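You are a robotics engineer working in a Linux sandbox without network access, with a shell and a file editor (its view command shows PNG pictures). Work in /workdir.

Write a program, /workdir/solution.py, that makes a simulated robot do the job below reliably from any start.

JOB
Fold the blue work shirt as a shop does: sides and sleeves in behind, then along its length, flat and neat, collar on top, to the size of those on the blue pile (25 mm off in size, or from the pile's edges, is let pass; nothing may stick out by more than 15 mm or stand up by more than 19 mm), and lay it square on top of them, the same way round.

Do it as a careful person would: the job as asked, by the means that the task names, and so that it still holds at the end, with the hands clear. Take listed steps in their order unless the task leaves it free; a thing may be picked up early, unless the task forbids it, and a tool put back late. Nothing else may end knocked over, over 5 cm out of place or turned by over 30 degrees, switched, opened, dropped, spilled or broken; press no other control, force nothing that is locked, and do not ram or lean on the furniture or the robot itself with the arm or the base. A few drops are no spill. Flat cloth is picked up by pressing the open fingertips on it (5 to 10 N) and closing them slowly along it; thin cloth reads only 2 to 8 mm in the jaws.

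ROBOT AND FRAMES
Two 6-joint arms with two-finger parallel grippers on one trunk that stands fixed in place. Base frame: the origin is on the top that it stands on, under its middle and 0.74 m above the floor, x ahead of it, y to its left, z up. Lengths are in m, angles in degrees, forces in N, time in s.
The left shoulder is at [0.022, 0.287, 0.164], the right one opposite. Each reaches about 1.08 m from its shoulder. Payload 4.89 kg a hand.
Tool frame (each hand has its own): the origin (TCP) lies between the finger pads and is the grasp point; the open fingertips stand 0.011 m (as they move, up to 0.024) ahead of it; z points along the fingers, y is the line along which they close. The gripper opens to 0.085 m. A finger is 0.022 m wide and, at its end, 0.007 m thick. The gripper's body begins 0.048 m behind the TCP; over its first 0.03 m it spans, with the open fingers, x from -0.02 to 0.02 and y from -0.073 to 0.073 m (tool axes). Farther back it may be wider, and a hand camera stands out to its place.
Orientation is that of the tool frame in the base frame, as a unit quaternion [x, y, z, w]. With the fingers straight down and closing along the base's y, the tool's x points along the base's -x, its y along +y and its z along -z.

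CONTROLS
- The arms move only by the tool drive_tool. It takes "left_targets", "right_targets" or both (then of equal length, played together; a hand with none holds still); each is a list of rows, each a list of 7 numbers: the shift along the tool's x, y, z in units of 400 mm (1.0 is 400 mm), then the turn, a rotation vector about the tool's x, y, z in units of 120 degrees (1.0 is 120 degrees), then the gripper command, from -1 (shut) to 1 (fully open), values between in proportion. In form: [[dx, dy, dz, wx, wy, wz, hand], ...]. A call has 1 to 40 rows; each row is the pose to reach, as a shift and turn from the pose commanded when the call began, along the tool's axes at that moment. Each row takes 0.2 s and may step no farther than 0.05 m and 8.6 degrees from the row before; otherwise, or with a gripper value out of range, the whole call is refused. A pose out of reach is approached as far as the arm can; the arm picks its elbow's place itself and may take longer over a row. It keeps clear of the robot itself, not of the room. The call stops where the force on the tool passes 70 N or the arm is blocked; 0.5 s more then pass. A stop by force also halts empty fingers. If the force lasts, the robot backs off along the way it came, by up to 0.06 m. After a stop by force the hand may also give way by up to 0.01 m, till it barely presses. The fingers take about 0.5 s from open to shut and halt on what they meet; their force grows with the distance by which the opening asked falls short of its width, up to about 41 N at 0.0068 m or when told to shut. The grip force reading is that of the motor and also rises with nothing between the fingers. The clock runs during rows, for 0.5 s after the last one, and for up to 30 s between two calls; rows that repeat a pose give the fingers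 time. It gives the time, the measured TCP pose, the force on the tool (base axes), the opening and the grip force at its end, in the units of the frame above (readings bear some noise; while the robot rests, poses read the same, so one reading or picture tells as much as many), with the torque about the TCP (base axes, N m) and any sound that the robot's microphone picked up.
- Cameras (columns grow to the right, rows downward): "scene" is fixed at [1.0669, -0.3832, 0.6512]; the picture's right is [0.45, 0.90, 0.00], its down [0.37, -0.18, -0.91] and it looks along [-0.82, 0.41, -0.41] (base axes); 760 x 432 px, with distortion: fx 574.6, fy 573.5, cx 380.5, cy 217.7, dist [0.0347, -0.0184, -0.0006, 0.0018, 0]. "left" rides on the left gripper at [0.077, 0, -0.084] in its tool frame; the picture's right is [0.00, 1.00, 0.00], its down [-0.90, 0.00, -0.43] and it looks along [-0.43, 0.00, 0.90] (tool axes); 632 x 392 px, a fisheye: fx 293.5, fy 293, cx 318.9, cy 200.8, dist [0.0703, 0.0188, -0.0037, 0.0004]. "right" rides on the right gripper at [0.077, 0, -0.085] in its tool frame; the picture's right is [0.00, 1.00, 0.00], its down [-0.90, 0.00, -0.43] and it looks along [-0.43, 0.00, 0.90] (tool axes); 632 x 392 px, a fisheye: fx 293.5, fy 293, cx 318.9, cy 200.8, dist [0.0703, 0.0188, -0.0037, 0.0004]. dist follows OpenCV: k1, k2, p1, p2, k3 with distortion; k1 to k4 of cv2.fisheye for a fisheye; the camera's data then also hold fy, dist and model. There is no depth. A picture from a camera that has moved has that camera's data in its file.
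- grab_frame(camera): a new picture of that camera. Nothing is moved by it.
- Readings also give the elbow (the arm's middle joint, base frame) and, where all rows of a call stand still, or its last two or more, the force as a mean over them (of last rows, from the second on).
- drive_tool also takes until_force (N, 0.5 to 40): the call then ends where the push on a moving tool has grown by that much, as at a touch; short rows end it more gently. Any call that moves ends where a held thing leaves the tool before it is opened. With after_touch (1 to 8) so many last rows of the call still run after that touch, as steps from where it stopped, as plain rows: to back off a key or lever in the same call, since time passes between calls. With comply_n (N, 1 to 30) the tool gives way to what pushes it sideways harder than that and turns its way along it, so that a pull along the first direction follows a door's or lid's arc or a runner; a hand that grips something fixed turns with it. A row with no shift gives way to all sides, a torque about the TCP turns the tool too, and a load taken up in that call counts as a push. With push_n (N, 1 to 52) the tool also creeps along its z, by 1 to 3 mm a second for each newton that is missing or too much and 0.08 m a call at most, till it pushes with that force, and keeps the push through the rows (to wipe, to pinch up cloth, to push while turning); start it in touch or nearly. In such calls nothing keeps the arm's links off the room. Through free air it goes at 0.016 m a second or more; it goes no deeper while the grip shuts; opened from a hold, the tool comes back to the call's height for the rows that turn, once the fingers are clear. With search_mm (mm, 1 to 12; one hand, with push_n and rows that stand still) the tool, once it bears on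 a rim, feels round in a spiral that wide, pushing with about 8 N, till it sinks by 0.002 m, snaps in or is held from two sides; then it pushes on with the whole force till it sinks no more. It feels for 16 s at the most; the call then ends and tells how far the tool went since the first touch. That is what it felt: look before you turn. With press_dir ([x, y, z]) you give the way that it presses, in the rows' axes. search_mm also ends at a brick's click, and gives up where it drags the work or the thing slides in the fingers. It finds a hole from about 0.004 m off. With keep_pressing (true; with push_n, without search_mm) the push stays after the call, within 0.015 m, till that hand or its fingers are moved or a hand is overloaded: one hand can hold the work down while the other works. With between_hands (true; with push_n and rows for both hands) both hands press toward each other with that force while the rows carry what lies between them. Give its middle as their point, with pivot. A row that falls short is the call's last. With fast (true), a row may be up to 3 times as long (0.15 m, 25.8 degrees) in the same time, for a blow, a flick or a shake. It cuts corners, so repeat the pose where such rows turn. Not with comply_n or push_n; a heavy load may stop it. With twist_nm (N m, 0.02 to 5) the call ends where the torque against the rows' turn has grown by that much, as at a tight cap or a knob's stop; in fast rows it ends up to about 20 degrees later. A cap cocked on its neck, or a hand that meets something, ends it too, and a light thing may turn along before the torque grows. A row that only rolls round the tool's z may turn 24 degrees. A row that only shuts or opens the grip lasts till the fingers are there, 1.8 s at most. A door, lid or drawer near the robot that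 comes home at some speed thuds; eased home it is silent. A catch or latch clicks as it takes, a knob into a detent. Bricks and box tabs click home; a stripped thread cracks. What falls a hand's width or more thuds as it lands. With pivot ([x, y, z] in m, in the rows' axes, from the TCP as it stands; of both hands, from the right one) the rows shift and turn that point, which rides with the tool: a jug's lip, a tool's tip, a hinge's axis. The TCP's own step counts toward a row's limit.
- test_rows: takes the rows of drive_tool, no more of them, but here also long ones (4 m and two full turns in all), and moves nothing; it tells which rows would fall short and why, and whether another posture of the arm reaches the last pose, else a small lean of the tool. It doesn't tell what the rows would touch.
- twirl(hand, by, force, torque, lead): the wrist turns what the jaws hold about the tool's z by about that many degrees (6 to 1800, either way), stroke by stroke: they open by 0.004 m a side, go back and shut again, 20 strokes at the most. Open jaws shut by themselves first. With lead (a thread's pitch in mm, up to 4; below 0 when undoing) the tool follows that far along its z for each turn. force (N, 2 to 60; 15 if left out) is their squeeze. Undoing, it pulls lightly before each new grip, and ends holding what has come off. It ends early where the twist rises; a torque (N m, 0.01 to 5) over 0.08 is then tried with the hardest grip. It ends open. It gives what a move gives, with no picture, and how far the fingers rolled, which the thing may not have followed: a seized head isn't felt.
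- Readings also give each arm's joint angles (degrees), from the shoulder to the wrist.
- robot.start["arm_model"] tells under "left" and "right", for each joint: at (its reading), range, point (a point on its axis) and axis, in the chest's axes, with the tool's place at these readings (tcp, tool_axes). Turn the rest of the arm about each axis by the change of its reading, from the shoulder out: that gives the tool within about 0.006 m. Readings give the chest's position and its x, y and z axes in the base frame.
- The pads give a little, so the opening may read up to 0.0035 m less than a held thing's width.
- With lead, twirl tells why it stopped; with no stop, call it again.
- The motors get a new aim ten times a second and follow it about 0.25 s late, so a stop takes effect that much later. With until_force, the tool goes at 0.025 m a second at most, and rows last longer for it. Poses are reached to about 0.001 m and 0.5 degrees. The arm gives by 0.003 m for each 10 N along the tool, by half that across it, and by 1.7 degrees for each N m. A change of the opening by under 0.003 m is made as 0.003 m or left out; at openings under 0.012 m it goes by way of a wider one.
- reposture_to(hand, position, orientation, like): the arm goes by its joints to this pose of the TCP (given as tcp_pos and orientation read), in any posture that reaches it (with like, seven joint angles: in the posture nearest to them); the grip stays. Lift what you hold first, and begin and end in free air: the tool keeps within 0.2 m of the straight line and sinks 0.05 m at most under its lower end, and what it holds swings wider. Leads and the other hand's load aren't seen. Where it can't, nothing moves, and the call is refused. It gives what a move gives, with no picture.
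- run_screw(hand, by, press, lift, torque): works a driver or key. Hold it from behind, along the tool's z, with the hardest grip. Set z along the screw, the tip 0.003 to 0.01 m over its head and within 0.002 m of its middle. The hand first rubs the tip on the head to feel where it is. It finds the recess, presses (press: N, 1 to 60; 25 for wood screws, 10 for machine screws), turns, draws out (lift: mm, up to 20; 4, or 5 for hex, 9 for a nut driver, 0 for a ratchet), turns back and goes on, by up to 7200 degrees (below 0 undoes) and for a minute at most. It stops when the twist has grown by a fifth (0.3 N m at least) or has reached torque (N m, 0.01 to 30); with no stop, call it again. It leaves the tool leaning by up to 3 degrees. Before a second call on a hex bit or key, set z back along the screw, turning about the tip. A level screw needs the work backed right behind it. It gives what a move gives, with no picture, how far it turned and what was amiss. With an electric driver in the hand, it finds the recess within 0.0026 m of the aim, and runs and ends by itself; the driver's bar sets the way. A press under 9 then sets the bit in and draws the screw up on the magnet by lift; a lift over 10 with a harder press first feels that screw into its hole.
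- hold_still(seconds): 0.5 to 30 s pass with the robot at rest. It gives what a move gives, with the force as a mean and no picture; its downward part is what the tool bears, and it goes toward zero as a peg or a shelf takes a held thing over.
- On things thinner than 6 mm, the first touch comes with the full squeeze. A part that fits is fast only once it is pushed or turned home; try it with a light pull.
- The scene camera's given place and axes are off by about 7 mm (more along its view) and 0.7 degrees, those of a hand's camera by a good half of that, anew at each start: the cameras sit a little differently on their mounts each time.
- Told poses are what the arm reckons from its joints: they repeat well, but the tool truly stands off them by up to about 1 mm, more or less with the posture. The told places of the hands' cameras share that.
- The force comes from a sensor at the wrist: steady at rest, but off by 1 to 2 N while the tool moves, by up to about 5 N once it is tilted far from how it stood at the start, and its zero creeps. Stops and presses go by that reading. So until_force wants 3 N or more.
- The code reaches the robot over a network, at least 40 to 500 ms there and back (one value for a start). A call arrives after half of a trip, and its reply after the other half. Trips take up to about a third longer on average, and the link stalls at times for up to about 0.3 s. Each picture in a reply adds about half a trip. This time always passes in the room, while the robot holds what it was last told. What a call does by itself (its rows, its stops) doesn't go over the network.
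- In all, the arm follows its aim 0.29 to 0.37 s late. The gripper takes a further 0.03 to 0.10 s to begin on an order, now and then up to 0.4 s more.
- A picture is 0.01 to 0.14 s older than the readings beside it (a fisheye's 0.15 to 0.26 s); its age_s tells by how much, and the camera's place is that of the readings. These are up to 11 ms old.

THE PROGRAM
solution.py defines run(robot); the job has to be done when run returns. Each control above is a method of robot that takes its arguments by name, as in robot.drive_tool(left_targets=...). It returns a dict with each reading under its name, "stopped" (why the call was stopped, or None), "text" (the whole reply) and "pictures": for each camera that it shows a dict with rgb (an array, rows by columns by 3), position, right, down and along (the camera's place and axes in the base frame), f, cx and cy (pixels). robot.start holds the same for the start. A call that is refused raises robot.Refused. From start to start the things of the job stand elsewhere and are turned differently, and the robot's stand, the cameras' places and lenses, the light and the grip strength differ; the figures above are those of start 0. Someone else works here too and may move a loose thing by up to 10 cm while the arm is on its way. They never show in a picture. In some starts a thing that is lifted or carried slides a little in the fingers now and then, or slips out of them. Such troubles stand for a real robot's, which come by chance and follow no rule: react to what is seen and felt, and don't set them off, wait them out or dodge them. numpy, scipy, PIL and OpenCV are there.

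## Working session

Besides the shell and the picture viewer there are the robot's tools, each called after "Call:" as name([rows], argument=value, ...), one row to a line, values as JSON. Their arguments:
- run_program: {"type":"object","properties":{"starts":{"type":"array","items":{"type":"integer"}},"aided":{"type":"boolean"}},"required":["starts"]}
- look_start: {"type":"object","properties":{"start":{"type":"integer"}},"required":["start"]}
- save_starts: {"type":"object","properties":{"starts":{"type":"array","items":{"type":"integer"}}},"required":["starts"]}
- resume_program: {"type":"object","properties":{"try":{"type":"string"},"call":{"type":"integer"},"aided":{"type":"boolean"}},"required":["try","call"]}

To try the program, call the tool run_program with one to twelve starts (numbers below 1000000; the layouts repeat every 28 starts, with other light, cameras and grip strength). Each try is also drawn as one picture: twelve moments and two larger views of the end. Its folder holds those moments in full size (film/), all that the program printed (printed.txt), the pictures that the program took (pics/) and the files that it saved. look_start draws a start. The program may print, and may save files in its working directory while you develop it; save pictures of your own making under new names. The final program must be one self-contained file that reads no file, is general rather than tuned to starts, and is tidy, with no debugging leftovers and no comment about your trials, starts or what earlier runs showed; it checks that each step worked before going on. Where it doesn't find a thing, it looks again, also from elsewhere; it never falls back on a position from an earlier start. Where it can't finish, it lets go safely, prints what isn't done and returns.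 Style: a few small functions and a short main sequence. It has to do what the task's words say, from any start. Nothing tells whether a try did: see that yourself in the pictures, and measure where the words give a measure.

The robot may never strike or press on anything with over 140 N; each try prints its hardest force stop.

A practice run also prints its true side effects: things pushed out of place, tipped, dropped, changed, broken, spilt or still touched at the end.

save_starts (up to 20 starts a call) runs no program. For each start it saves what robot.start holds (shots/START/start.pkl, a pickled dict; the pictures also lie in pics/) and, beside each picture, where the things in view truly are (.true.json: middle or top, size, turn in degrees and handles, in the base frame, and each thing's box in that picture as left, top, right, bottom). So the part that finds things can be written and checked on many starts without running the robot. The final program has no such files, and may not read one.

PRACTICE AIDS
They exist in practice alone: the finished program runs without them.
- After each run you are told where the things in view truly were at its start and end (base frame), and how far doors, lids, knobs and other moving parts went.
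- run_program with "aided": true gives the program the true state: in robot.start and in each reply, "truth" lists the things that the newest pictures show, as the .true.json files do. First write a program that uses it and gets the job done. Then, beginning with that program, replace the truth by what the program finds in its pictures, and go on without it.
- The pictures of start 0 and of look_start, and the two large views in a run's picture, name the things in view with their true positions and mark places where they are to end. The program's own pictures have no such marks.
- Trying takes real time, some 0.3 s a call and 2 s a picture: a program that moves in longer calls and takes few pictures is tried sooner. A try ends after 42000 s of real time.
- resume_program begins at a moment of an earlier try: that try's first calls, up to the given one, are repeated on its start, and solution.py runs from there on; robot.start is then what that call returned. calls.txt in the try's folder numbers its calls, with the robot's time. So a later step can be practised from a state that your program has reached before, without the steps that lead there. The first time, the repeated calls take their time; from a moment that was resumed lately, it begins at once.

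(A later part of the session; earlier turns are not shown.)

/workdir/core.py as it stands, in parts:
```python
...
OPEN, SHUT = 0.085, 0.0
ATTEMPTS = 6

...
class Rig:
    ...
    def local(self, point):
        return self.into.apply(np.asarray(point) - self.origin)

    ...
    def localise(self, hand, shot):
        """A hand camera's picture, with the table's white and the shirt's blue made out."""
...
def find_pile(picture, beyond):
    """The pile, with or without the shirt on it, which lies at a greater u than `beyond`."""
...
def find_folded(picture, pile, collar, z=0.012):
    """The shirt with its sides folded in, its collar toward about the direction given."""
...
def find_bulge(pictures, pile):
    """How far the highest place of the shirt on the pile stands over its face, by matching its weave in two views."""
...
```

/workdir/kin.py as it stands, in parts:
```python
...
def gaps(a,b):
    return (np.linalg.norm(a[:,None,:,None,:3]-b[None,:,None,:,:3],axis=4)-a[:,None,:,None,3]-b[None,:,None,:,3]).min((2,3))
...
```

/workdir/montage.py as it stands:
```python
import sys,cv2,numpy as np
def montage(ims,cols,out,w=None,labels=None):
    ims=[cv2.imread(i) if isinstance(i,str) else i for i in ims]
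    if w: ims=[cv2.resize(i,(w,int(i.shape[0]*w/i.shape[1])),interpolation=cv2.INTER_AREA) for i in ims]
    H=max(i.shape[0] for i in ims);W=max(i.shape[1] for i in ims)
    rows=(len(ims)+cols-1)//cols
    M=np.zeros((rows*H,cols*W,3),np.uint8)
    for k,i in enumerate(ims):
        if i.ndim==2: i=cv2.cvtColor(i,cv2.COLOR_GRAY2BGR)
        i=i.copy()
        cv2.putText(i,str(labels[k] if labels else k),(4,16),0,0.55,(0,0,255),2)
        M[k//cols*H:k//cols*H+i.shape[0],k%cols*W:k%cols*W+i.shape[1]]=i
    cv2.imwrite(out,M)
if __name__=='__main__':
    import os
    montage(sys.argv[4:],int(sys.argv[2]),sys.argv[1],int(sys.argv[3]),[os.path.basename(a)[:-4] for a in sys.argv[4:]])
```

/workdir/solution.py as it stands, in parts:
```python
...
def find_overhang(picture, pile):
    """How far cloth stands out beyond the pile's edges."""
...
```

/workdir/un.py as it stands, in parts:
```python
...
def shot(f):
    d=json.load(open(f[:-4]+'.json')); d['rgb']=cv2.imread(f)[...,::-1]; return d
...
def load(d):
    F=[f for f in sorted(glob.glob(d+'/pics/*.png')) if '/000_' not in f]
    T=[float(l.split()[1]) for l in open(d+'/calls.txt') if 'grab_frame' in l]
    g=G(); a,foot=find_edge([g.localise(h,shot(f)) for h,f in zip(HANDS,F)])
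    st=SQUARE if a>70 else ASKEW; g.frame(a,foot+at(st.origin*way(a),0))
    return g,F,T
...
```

```bash
cd /workdir; python un.py '047*'; python - <<'EOF'
from un import *
for d in sorted(glob.glob('runs/047*')):
    g,F,T=load(d); gaps=np.diff(T); k=[i for i in range(len(gaps)) if gaps[i]>50][-1]; P=lambda i:g.localise('left',shot(F[i]))
    pile=find_pile(P(k),0.3); on=find_folded(P(k+1),None,pile.collar,0.05)
    print(d[-3:],'stands up %.4f'%find_bulge([P(k+2),P(k+3)],pile),'stack outline %.3f x %.3f sticks out %.3f turned %.1f'%(on.width,on.length,on.ragged,on.collar-pile.collar))
EOF
```

```text
376 packet 0.287 x 0.375 ragged 0.004 over 0.012 sides L 0.003 R 0.010 collar 0.002 hem 0.002 pile off home [-0.011 -0.003] 1.5
377 packet 0.279 x 0.375 ragged 0.006 over 0.014 sides L 0.012 R 0.004 collar -0.003 hem 0.004 pile off home [-0.004  0.007] 3.0
378 packet 0.274 x 0.372 ragged 0.009 over 0.006 sides L 0.001 R 0.004 collar 0.001 hem 0.004 pile off home [-0.001 -0.   ] -1.0
379 packet 0.281 x 0.375 ragged 0.009 over 0.012 sides L -0.002 R 0.010 collar 0.004 hem -0.001 pile off home [0. 0.] 0.0
380 packet 0.287 x 0.392 ragged 0.011 over 0.011 sides L 0.003 R 0.003 collar 0.013 hem 0.008 pile off home [-0.009 -0.003] 0.0
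381 packet 0.282 x 0.370 ragged 0.007 over 0.014 sides L 0.012 R 0.007 collar -0.003 hem -0.001 pile off home [-0.005  0.006] 1.5
382 packet 0.272 x 0.375 ragged 0.014 over 0.014 sides L -0.001 R 0.013 collar 0.004 hem 0.002 pile off home [0.009 0.003] 0.5
383 packet 0.273 x 0.372 ragged 0.003 over 0.005 sides L 0.004 R 0.002 collar 0.001 hem 0.004 pile off home [-0.     0.004] 4.0
384 packet 0.273 x 0.373 ragged 0.005 over 0.014 sides L 0.005 R 0.014 collar 0.002 hem -0.004 pile off home [-0.002  0.003] 1.5
385 packet 0.287 x 0.360 ragged 0.008 over 0.010 sides L 0.009 R 0.009 collar -0.008 hem -0.003 pile off home [0.006 0.006] 0.0
376 stands up 0.0165 stack outline 0.291 x 0.370 sticks out 0.005 turned -0.3
377 stands up 0.0125 stack outline 0.289 x 0.372 sticks out 0.006 turned 2.2
378 stands up 0.0135 stack outline 0.274 x 0.365 sticks out 0.010 turned -1.0
379 stands up 0.0155 stack outline 0.284 x 0.368 sticks out 0.009 turned -0.2
380 stands up 0.0135 stack outline 0.278 x 0.381 sticks out 0.010 turned -1.5
381 stands up 0.0135 stack outline 0.289 x 0.362 sticks out 0.009 turned 0.4
382 stands up 0.0115 stack outline 0.276 x 0.366 sticks out 0.013 turned -1.3
383 stands up 0.0135 stack outline 0.279 x 0.368 sticks out 0.006 turned 2.0
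384 stands up 0.0125 stack outline 0.288 x 0.363 sticks out 0.008 turned -0.4
385 stands up 0.0175 stack outline 0.293 x 0.354 sticks out 0.005 turned 1.3
```

View /workdir/v/a.png

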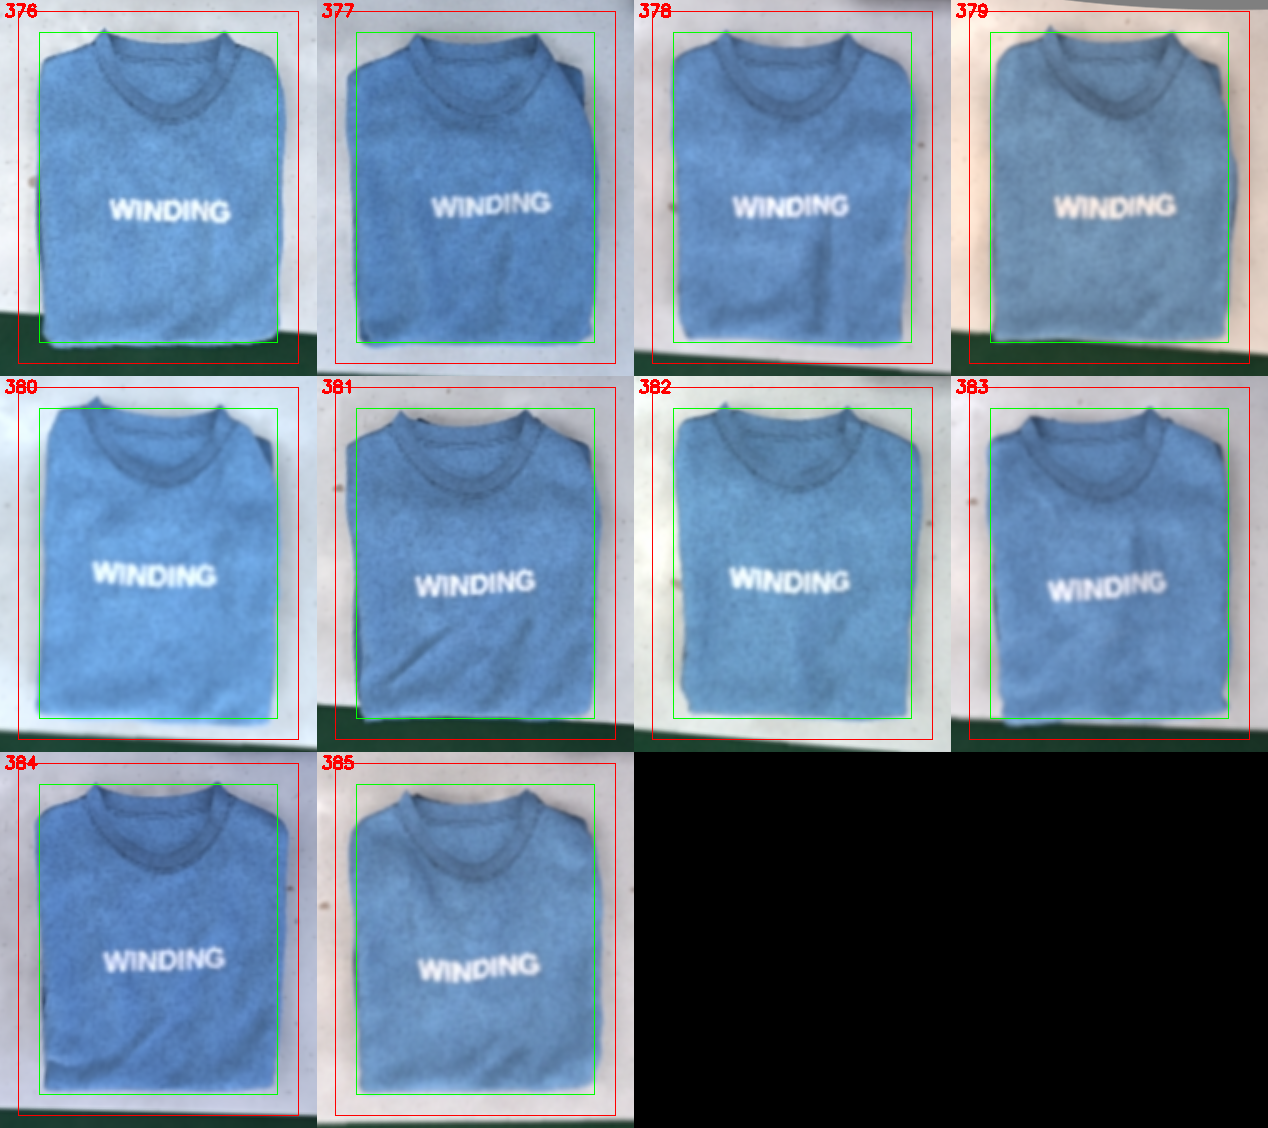

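View /workdir/v/b.png

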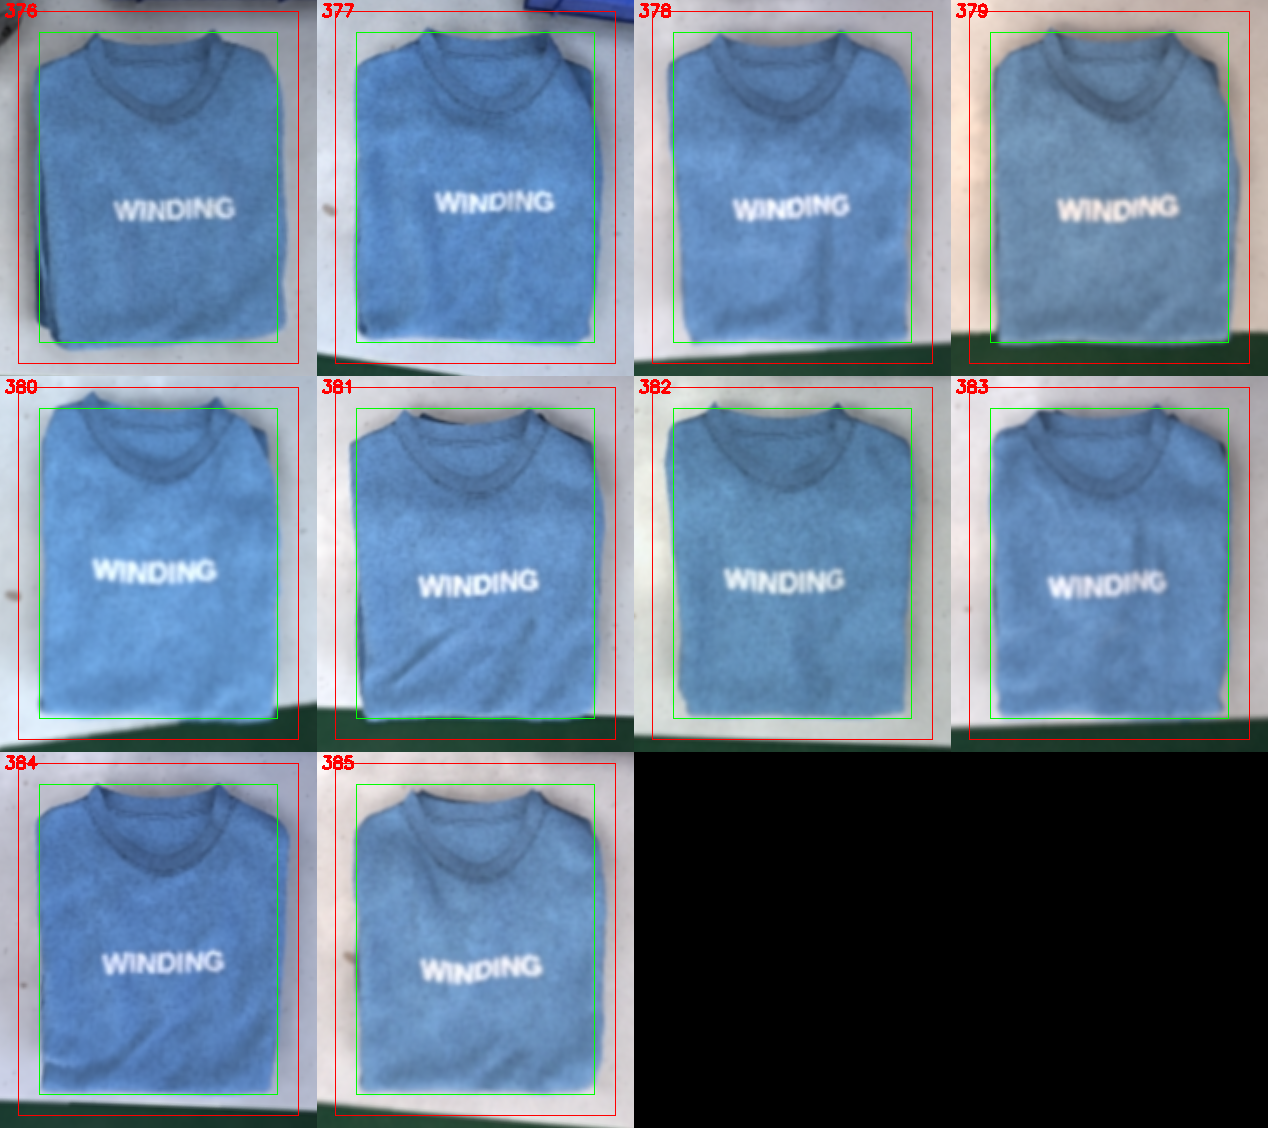

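```bash
cd /workdir && python - <<'EOF'
from un import *
ims=[];N=[]
for s in (380,382,385):
    d=f'runs/047_start{s}'; g,F,T=load(d)
    pos=[g.local(shot(f)['position']) for f in F]
    for i in range(2,len(F)-2):
        if T[i]-T[i-1]>15 and T[i+2]-T[i]<8 and pos[i][2]>0.6 and pos[i+1][0]<pos[i][0]-0.05 and pos[i+2][0]>pos[i][0]+0.05 and pos[i-1][2]>0.6:
            ims+=[cv2.imread(F[i-1]),cv2.imread(F[i])]; N+=['%d %.0fs'%(s,T[i-1]),'%d %.0fs'%(s,T[i])]
montage(ims,4,'v/a.png',440,N); print(N)
EOF
```

```text
['380 80s', '380 107s', '380 156s', '380 180s', '380 234s', '380 258s', '380 549s', '380 625s', '382 113s', '382 141s', '382 198s', '382 222s', '382 524s', '382 600s', '385 90s', '385 114s', '385 429s', '385 509s']
```

View /workdir/v/a.png

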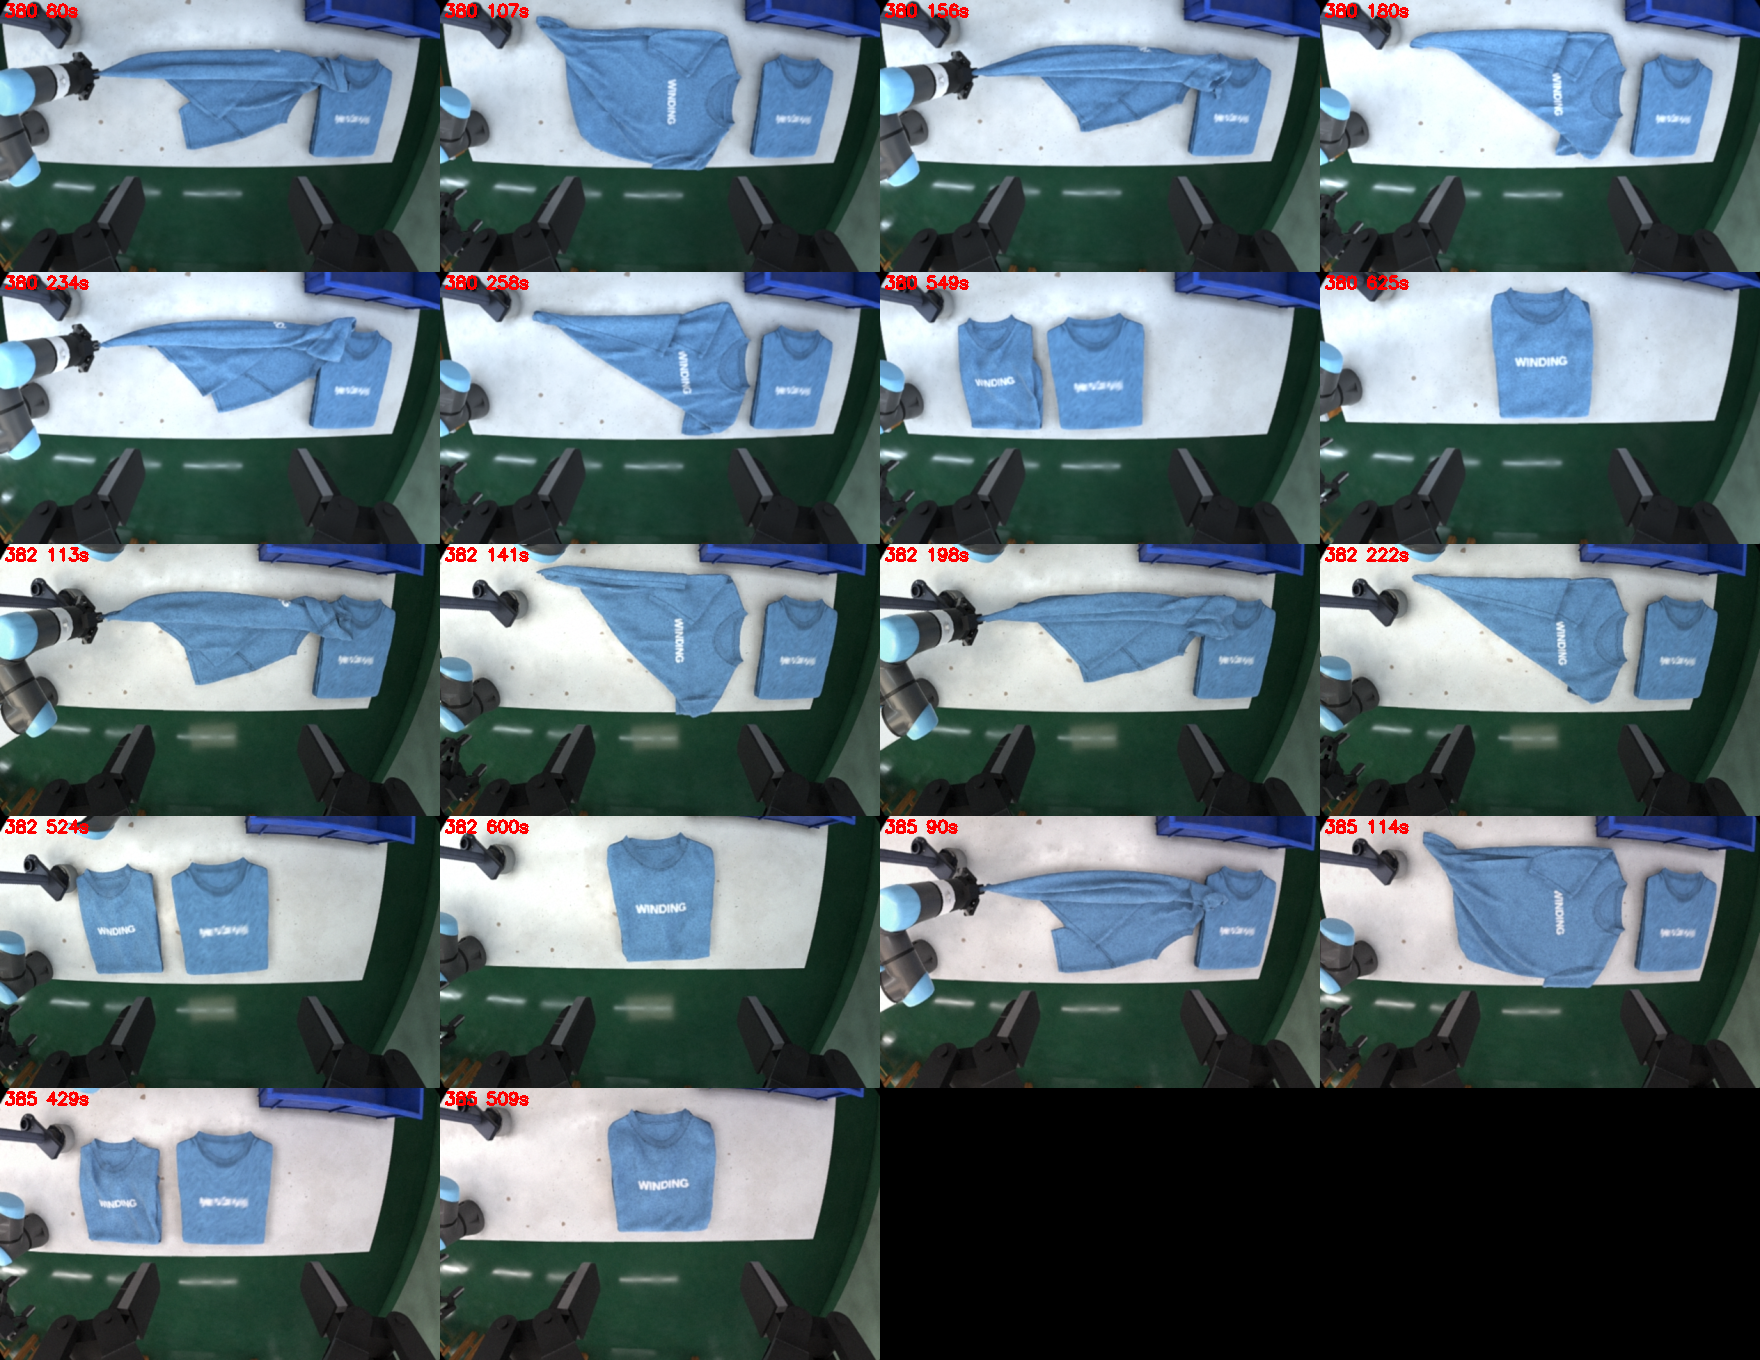

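```bash
cd /workdir && sed -i 's/^ATTEMPTS = 6/ATTEMPTS = 10/' core.py && cp core.py core_v12.py && cp core.py solution.py && diff core_v11.py solution.py
```

```text
21c21
< ATTEMPTS = 6
---
> ATTEMPTS = 10
```

Call:
run_program(starts=[386,387,388,389,390,391,392,393,394,395], aided=false)

```text
start 386: the program ran to its end; ended at 356 s after 107 calls; force stops 0; side effects: none; picture: runs/048_start386/film.png
truly, at the start (base frame, m): blue work shirt middle [0.206, -0.061, 0.045], its own corners (two of the hem, then the upper outer ends) [[0.197, -0.068, 0.055], [0.277, -0.11, 0.002], [0.213, -0.087, 0.001], [0.29, 0.033, 0.001]], the middle of its top edge [0.236, -0.035, 0.004], 13% lying open; folded blue work shirt middle [0.442, 0.207, 0.029], turned 43.0 degrees; folded blue work shirt middle [0.446, 0.218, 0.009], turned 41.0 degrees
truly, at the end (base frame, m): blue work shirt middle [0.46, 0.191, 0.051], its own corners (two of the hem, then the upper outer ends) [[0.343, 0.178, 0.043], [0.454, 0.339, 0.041], [0.366, 0.225, 0.061], [0.41, 0.263, 0.043]], the middle of its top edge [0.316, 0.314, 0.041], 30% lying open

start 387: the program ran to its end; ended at 331 s after 101 calls; force stops 0; side effects: none; picture: runs/048_start387/film.png
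truly, at the start (base frame, m): blue work shirt middle [0.275, -0.051, 0.045], its own corners (two of the hem, then the upper outer ends) [[0.27, -0.062, 0.055], [0.361, -0.064, 0.002], [0.293, -0.071, 0.001], [0.309, 0.07, 0.001]], the middle of its top edge [0.29, -0.015, 0.004], 13% lying open; folded blue work shirt middle [0.652, 0.372, 0.029], turned 53.0 degrees; folded blue work shirt middle [0.649, 0.375, 0.009], turned 50.0 degrees
truly, at the end (base frame, m): blue work shirt middle [0.675, 0.362, 0.05], its own corners (two of the hem, then the upper outer ends) [[0.543, 0.4, 0.041], [0.634, 0.508, 0.041], [0.581, 0.375, 0.057], [0.641, 0.437, 0.047]], the middle of its top edge [0.521, 0.476, 0.041], 30% lying open

start 388: the program ran to its end; ended at 635 s after 192 calls; force stops 0; side effects: none; picture: runs/048_start388/film.png
truly, at the start (base frame, m): blue work shirt middle [0.34, -0.034, 0.045], its own corners (two of the hem, then the upper outer ends) [[0.331, -0.041, 0.055], [0.409, -0.087, 0.002], [0.346, -0.06, 0.001], [0.429, 0.056, 0.001]], the middle of its top edge [0.371, -0.01, 0.004], 13% lying open; folded blue work shirt middle [0.695, 0.353, 0.029], turned 50.0 degrees; folded blue work shirt middle [0.693, 0.359, 0.009], turned 47.0 degrees
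truly, at the end (base frame, m): blue work shirt middle [0.709, 0.346, 0.05], its own corners (two of the hem, then the upper outer ends) [[0.571, 0.365, 0.042], [0.699, 0.437, 0.042], [0.619, 0.353, 0.059], [0.685, 0.447, 0.054]], the middle of its top edge [0.552, 0.45, 0.041], 29% lying open
Starting afresh: a fold came out untidy

start 389: the program ran to its end; ended at 317 s after 101 calls; force stops 0; side effects: none; picture: runs/048_start389/film.png
truly, at the start (base frame, m): blue work shirt middle [0.286, -0.088, 0.045], its own corners (two of the hem, then the upper outer ends) [[0.275, -0.093, 0.055], [0.34, -0.155, 0.001], [0.285, -0.115, 0.001], [0.392, -0.021, 0.001]], the middle of its top edge [0.321, -0.071, 0.004], 13% lying open; folded blue work shirt middle [0.686, 0.304, 0.029], turned 38.0 degrees; folded blue work shirt middle [0.692, 0.315, 0.009], turned 36.0 degrees
truly, at the end (base frame, m): blue work shirt middle [0.688, 0.267, 0.05], its own corners (two of the hem, then the upper outer ends) [[0.556, 0.306, 0.046], [0.713, 0.403, 0.041], [0.599, 0.318, 0.054], [0.641, 0.339, 0.04]], the middle of its top edge [0.558, 0.415, 0.041], 30% lying open

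start 390: the program ran to its end; ended at 516 s after 156 calls; force stops 0; side effects: none; picture: runs/048_start390/film.png
truly, at the start (base frame, m): blue work shirt middle [0.399, -0.008, 0.045], its own corners (two of the hem, then the upper outer ends) [[0.391, -0.018, 0.055], [0.478, -0.044, 0.001], [0.41, -0.033, 0.001], [0.463, 0.099, 0.001]], the middle of its top edge [0.423, 0.022, 0.004], 13% lying open; folded blue work shirt middle [0.581, 0.268, 0.029], turned 55.0 degrees; folded blue work shirt middle [0.577, 0.27, 0.009], turned 52.0 degrees
truly, at the end (base frame, m): blue work shirt middle [0.59, 0.265, 0.05], its own corners (two of the hem, then the upper outer ends) [[0.469, 0.32, 0.048], [0.535, 0.393, 0.041], [0.5, 0.3, 0.058], [0.553, 0.353, 0.048]], the middle of its top edge [0.425, 0.356, 0.041], 29% lying open

start 391: the program ran to its end; ended at 312 s after 101 calls; force stops 0; side effects: none; picture: runs/048_start391/film.png
truly, at the start (base frame, m): blue work shirt middle [0.28, -0.022, 0.045], its own corners (two of the hem, then the upper outer ends) [[0.271, -0.03, 0.055], [0.355, -0.064, 0.002], [0.289, -0.047, 0.001], [0.353, 0.08, 0.001]], the middle of its top edge [0.306, 0.007, 0.004], 13% lying open; folded blue work shirt middle [0.609, 0.333, 0.029], turned 49.0 degrees; folded blue work shirt middle [0.608, 0.339, 0.009], turned 47.0 degrees
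truly, at the end (base frame, m): blue work shirt middle [0.623, 0.32, 0.05], its own corners (two of the hem, then the upper outer ends) [[0.46, 0.329, 0.041], [0.615, 0.409, 0.043], [0.532, 0.327, 0.056], [0.57, 0.397, 0.04]], the middle of its top edge [0.481, 0.442, 0.041], 30% lying open

start 392: the program ran to its end; ended at 323 s after 102 calls; force stops 0; side effects: none; picture: runs/048_start392/film.png
truly, at the start (base frame, m): blue work shirt middle [0.219, 0.003, 0.045], its own corners (two of the hem, then the upper outer ends) [[0.213, -0.007, 0.055], [0.303, -0.017, 0.001], [0.234, -0.018, 0.001], [0.263, 0.121, 0.001]], the middle of its top edge [0.237, 0.037, 0.004], 13% lying open; folded blue work shirt middle [0.539, 0.302, 0.029], turned 58.0 degrees; folded blue work shirt middle [0.537, 0.307, 0.009], turned 55.0 degrees
truly, at the end (base frame, m): blue work shirt middle [0.547, 0.296, 0.05], its own corners (two of the hem, then the upper outer ends) [[0.402, 0.291, 0.043], [0.507, 0.418, 0.041], [0.457, 0.302, 0.06], [0.468, 0.35, 0.042]], the middle of its top edge [0.392, 0.408, 0.041], 30% lying open

start 393: the program ran to its end; ended at 328 s after 101 calls; force stops 0; side effects: none; picture: runs/048_start393/film.png
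truly, at the start (base frame, m): blue work shirt middle [0.283, -0.019, 0.045], its own corners (two of the hem, then the upper outer ends) [[0.275, -0.028, 0.055], [0.361, -0.056, 0.002], [0.294, -0.044, 0.001], [0.35, 0.087, 0.001]], the middle of its top edge [0.307, 0.011, 0.004], 13% lying open; folded blue work shirt middle [0.622, 0.302, 0.029], turned 55.0 degrees; folded blue work shirt middle [0.618, 0.304, 0.009], turned 53.0 degrees
truly, at the end (base frame, m): blue work shirt middle [0.637, 0.301, 0.051], its own corners (two of the hem, then the upper outer ends) [[0.493, 0.274, 0.041], [0.607, 0.379, 0.041], [0.549, 0.318, 0.059], [0.571, 0.354, 0.048]], the middle of its top edge [0.48, 0.394, 0.041], 29% lying open

start 394: the program ran to its end; ended at 961 s after 313 calls; force stops 0; side effects: none; picture: runs/048_start394/film.png
truly, at the start (base frame, m): blue work shirt middle [0.339, -0.027, 0.045], its own corners (two of the hem, then the upper outer ends) [[0.329, -0.034, 0.055], [0.408, -0.079, 0.002], [0.345, -0.053, 0.001], [0.427, 0.063, 0.001]], the middle of its top edge [0.369, -0.003, 0.004], 13% lying open; folded blue work shirt middle [0.718, 0.412, 0.029], turned 41.0 degrees; folded blue work shirt middle [0.724, 0.425, 0.009], turned 39.0 degrees
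truly, at the end (base frame, m): blue work shirt middle [0.728, 0.405, 0.05], its own corners (two of the hem, then the upper outer ends) [[0.605, 0.45, 0.044], [0.698, 0.546, 0.041], [0.645, 0.43, 0.058], [0.688, 0.497, 0.047]], the middle of its top edge [0.587, 0.534, 0.041], 29% lying open
Starting afresh: the shirt does not lie square on the pile
Starting afresh: the shirt's lowest tip could not be taken

start 395: the program ran to its end; ended at 312 s after 101 calls; force stops 0; side effects: none; picture: runs/048_start395/film.png
truly, at the start (base frame, m): blue work shirt middle [0.331, -0.038, 0.045], its own corners (two of the hem, then the upper outer ends) [[0.327, -0.049, 0.055], [0.417, -0.049, 0.002], [0.349, -0.058, 0.001], [0.363, 0.084, 0.001]], the middle of its top edge [0.345, -0.002, 0.004], 13% lying open; folded blue work shirt middle [0.59, 0.256, 0.029], turned 48.0 degrees; folded blue work shirt middle [0.59, 0.263, 0.009], turned 45.0 degrees
truly, at the end (base frame, m): blue work shirt middle [0.609, 0.246, 0.05], its own corners (two of the hem, then the upper outer ends) [[0.488, 0.296, 0.043], [0.552, 0.369, 0.041], [0.516, 0.277, 0.055], [0.546, 0.307, 0.046]], the middle of its top edge [0.458, 0.367, 0.041], 31% lying open
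```

```bash
cd /workdir; python un.py '048*'; python - <<'EOF'
from un import *
for d in sorted(glob.glob('runs/048*')):
    g,F,T=load(d); gaps=np.diff(T); P=lambda i:g.localise('left',shot(F[i]))
    for k in [i for i in range(len(gaps)) if gaps[i]>50]:
        pile=find_pile(P(k),0.3); on=find_folded(P(k+1),None,pile.collar,0.05); ov=find_overhang(P(k+1),pile)
        b=find_bulge([P(k+2),P(k+3)],pile) if T[k+3]-T[k+1]<6 else None
        print(d[-3:],'t %.0f'%T[k+1],'over %.3f'%ov,'stands up',b and round(b,4),'stack outline %.3f x %.3f sticks out %.3f turned %.1f'%(on.width,on.length,on.ragged,on.collar-pile.collar))
EOF
grep -h -v -E "^[0-9]+ [0-9.]+ s (drive_tool|grab_frame)$" runs/048*/calls.txt | head; cmp solution.py runs/048_start386/solution.py && echo "solution.py is the tested file"
```

```text
386 packet 0.286 x 0.369 ragged 0.010 over 0.006 sides L 0.006 R 0.004 collar 0.004 hem -0.001 pile off home [-0.005 -0.003] 2.0
387 packet 0.282 x 0.363 ragged 0.003 over 0.012 sides L 0.003 R 0.011 collar -0.003 hem 0.002 pile off home [ 0.012 -0.   ] -0.5
388 packet 0.273 x 0.377 ragged 0.010 over 0.007 sides L 0.006 R 0.002 collar -0.004 hem 0.005 pile off home [0.001 0.007] 2.0
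389 packet 0.277 x 0.370 ragged 0.006 over 0.006 sides L 0.006 R -0.001 collar -0.004 hem 0.001 pile off home [-0.015  0.003] 0.5
390 packet 0.279 x 0.363 ragged 0.006 over 0.012 sides L 0.011 R 0.007 collar -0.002 hem -0.001 pile off home [0.001 0.007] 1.5
391 packet 0.277 x 0.369 ragged 0.007 over 0.011 sides L 0.009 R 0.009 collar -0.003 hem 0.002 pile off home [0.003 0.   ] 0.0
392 packet 0.285 x 0.375 ragged 0.005 over 0.017 sides L 0.005 R 0.015 collar 0.007 hem 0.001 pile off home [-0.007  0.009] -1.0
393 packet 0.280 x 0.357 ragged 0.011 over 0.014 sides L 0.005 R 0.011 collar -0.004 hem -0.009 pile off home [0.005 0.01 ] 2.5
394 packet 0.277 x 0.381 ragged 0.009 over 0.008 sides L 0.000 R 0.007 collar 0.005 hem 0.004 pile off home [0.001 0.003] 1.5
395 packet 0.279 x 0.373 ragged 0.005 over 0.018 sides L 0.000 R 0.015 collar -0.001 hem 0.005 pile off home [0.006 0.006] 0.0
386 t 327 over 0.006 stands up 0.0185 stack outline 0.284 x 0.371 sticks out 0.007 turned -0.3
387 t 299 over 0.012 stands up 0.0135 stack outline 0.286 x 0.363 sticks out 0.007 turned -0.7
388 t 600 over 0.007 stands up 0.0125 stack outline 0.278 x 0.368 sticks out 0.008 turned -0.2
389 t 288 over 0.006 stands up 0.0165 stack outline 0.279 x 0.362 sticks out 0.005 turned 0.5
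390 t 484 over 0.012 stands up None stack outline 0.288 x 0.364 sticks out 0.008 turned 0.9
391 t 284 over 0.011 stands up 0.0135 stack outline 0.291 x 0.360 sticks out 0.007 turned -0.7
392 t 296 over 0.017 stands up 0.0155 stack outline 0.295 x 0.372 sticks out 0.007 turned -1.4
393 t 299 over 0.014 stands up 0.0155 stack outline 0.291 x 0.356 sticks out 0.007 turned -1.7
394 t 289 over 0.027 stands up None stack outline 0.293 x 0.369 sticks out 0.014 turned -0.6
394 t 925 over 0.008 stands up 0.0125 stack outline 0.278 x 0.376 sticks out 0.011 turned 0.5
395 t 286 over 0.018 stands up 0.0125 stack outline 0.289 x 0.371 sticks out 0.008 turned -1.4
solution.py is the tested file
```

View /workdir/v/a.png

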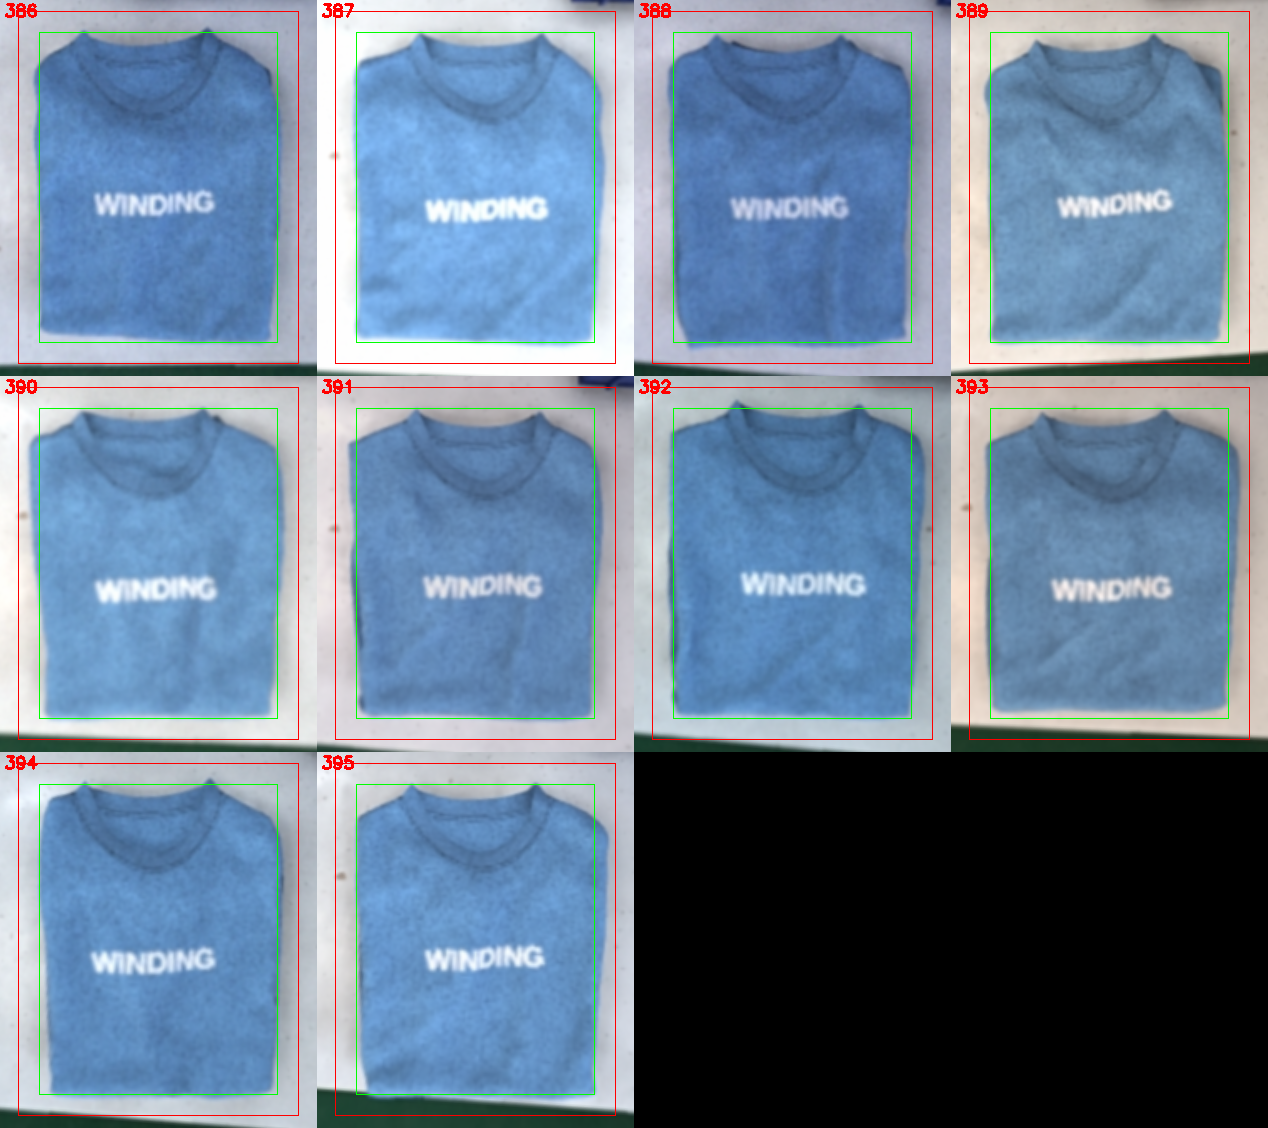

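View /workdir/v/b.png

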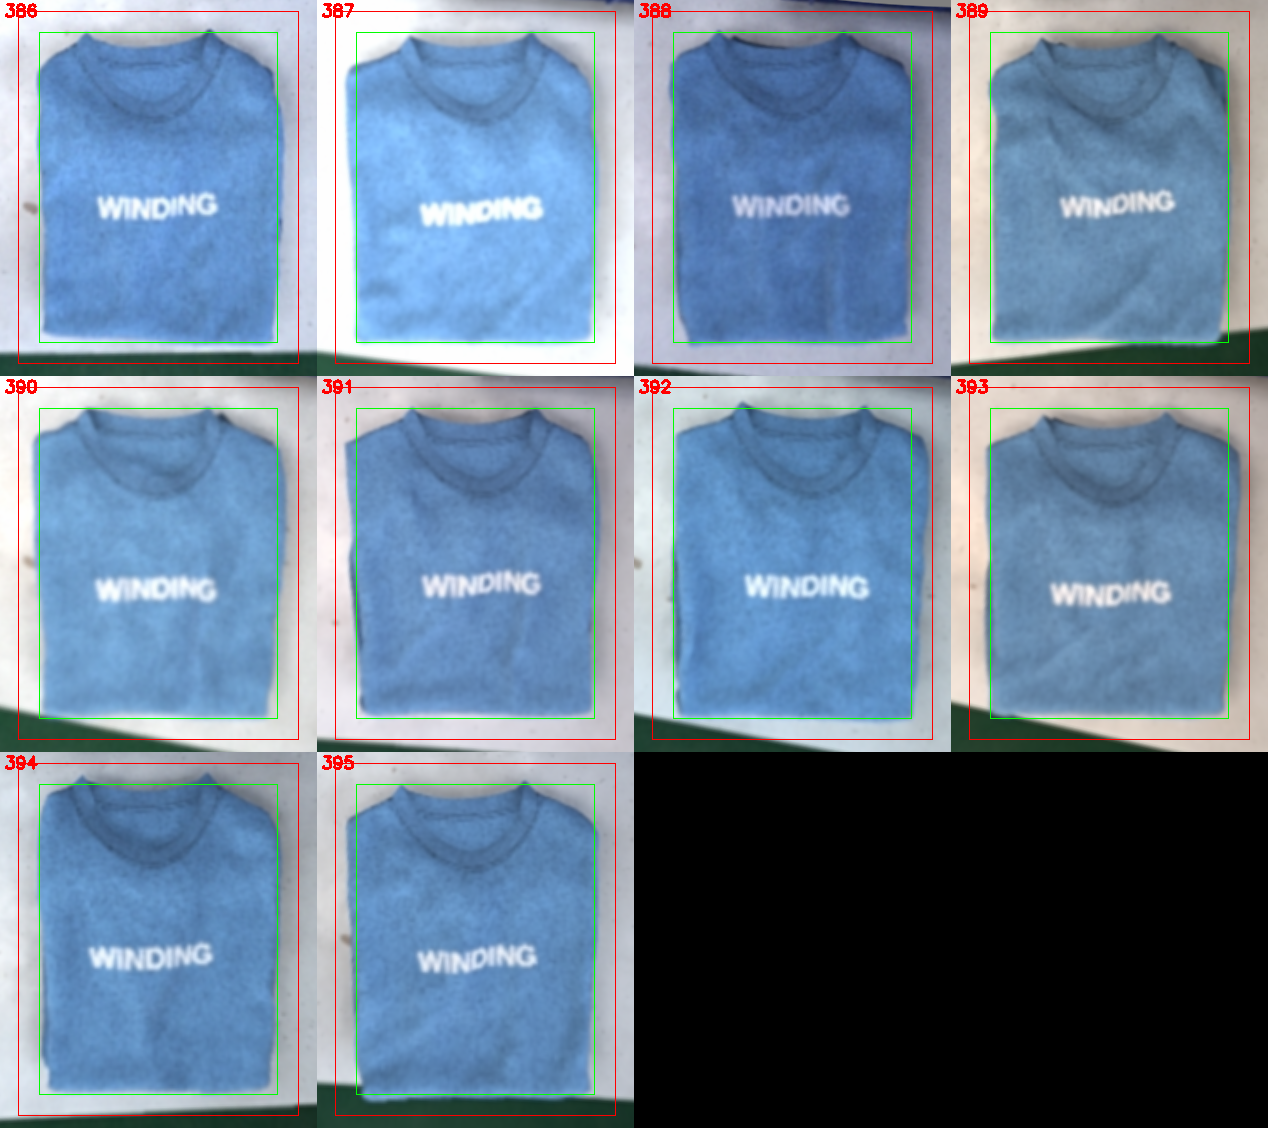

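View /workdir/runs/048_start394/film.png

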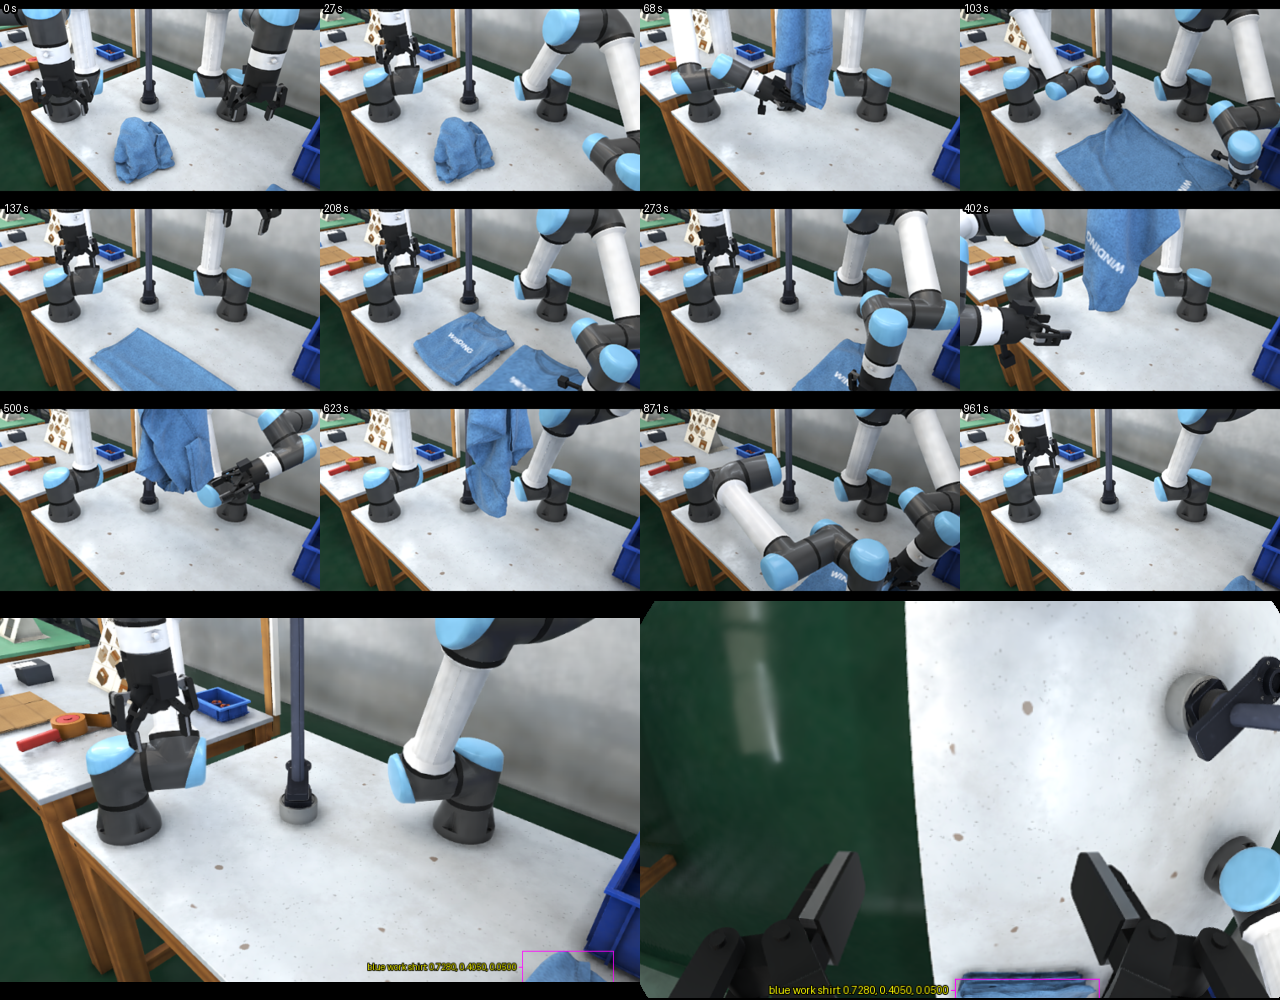

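```bash
cd /workdir && python - <<'EOF'
from un import *
g,F,T=load('runs/048_start390'); gaps=np.diff(T); P=lambda i:g.localise('left',shot(F[i]))
k=[i for i in range(len(gaps)) if gaps[i]>50][-1]; pile=find_pile(P(k),0.3)
print(T[k+1:k+4],[round(P(i).position[2],2) for i in range(k+1,k+4)],'stands up',find_bulge([P(k+2),P(k+3)],pile))
EOF
cmp solution.py runs/048_start395/solution.py && echo same; grep -n -E "truth|open\(|pickle|imwrite|print\(" solution.py; awk 'length>120' solution.py | wc -l
```

```text
[483.6, 486.8, 489.6] [np.float64(0.63), np.float64(0.45), np.float64(0.45)] stands up 0.011500000000000008
same
858:    print("The shirt's flatness could not be checked.")
903:                print("Starting afresh:" if attempt < ATTEMPTS else "The shirt is not done:", why)
909:        print("The job is not finished:", why)
0
```

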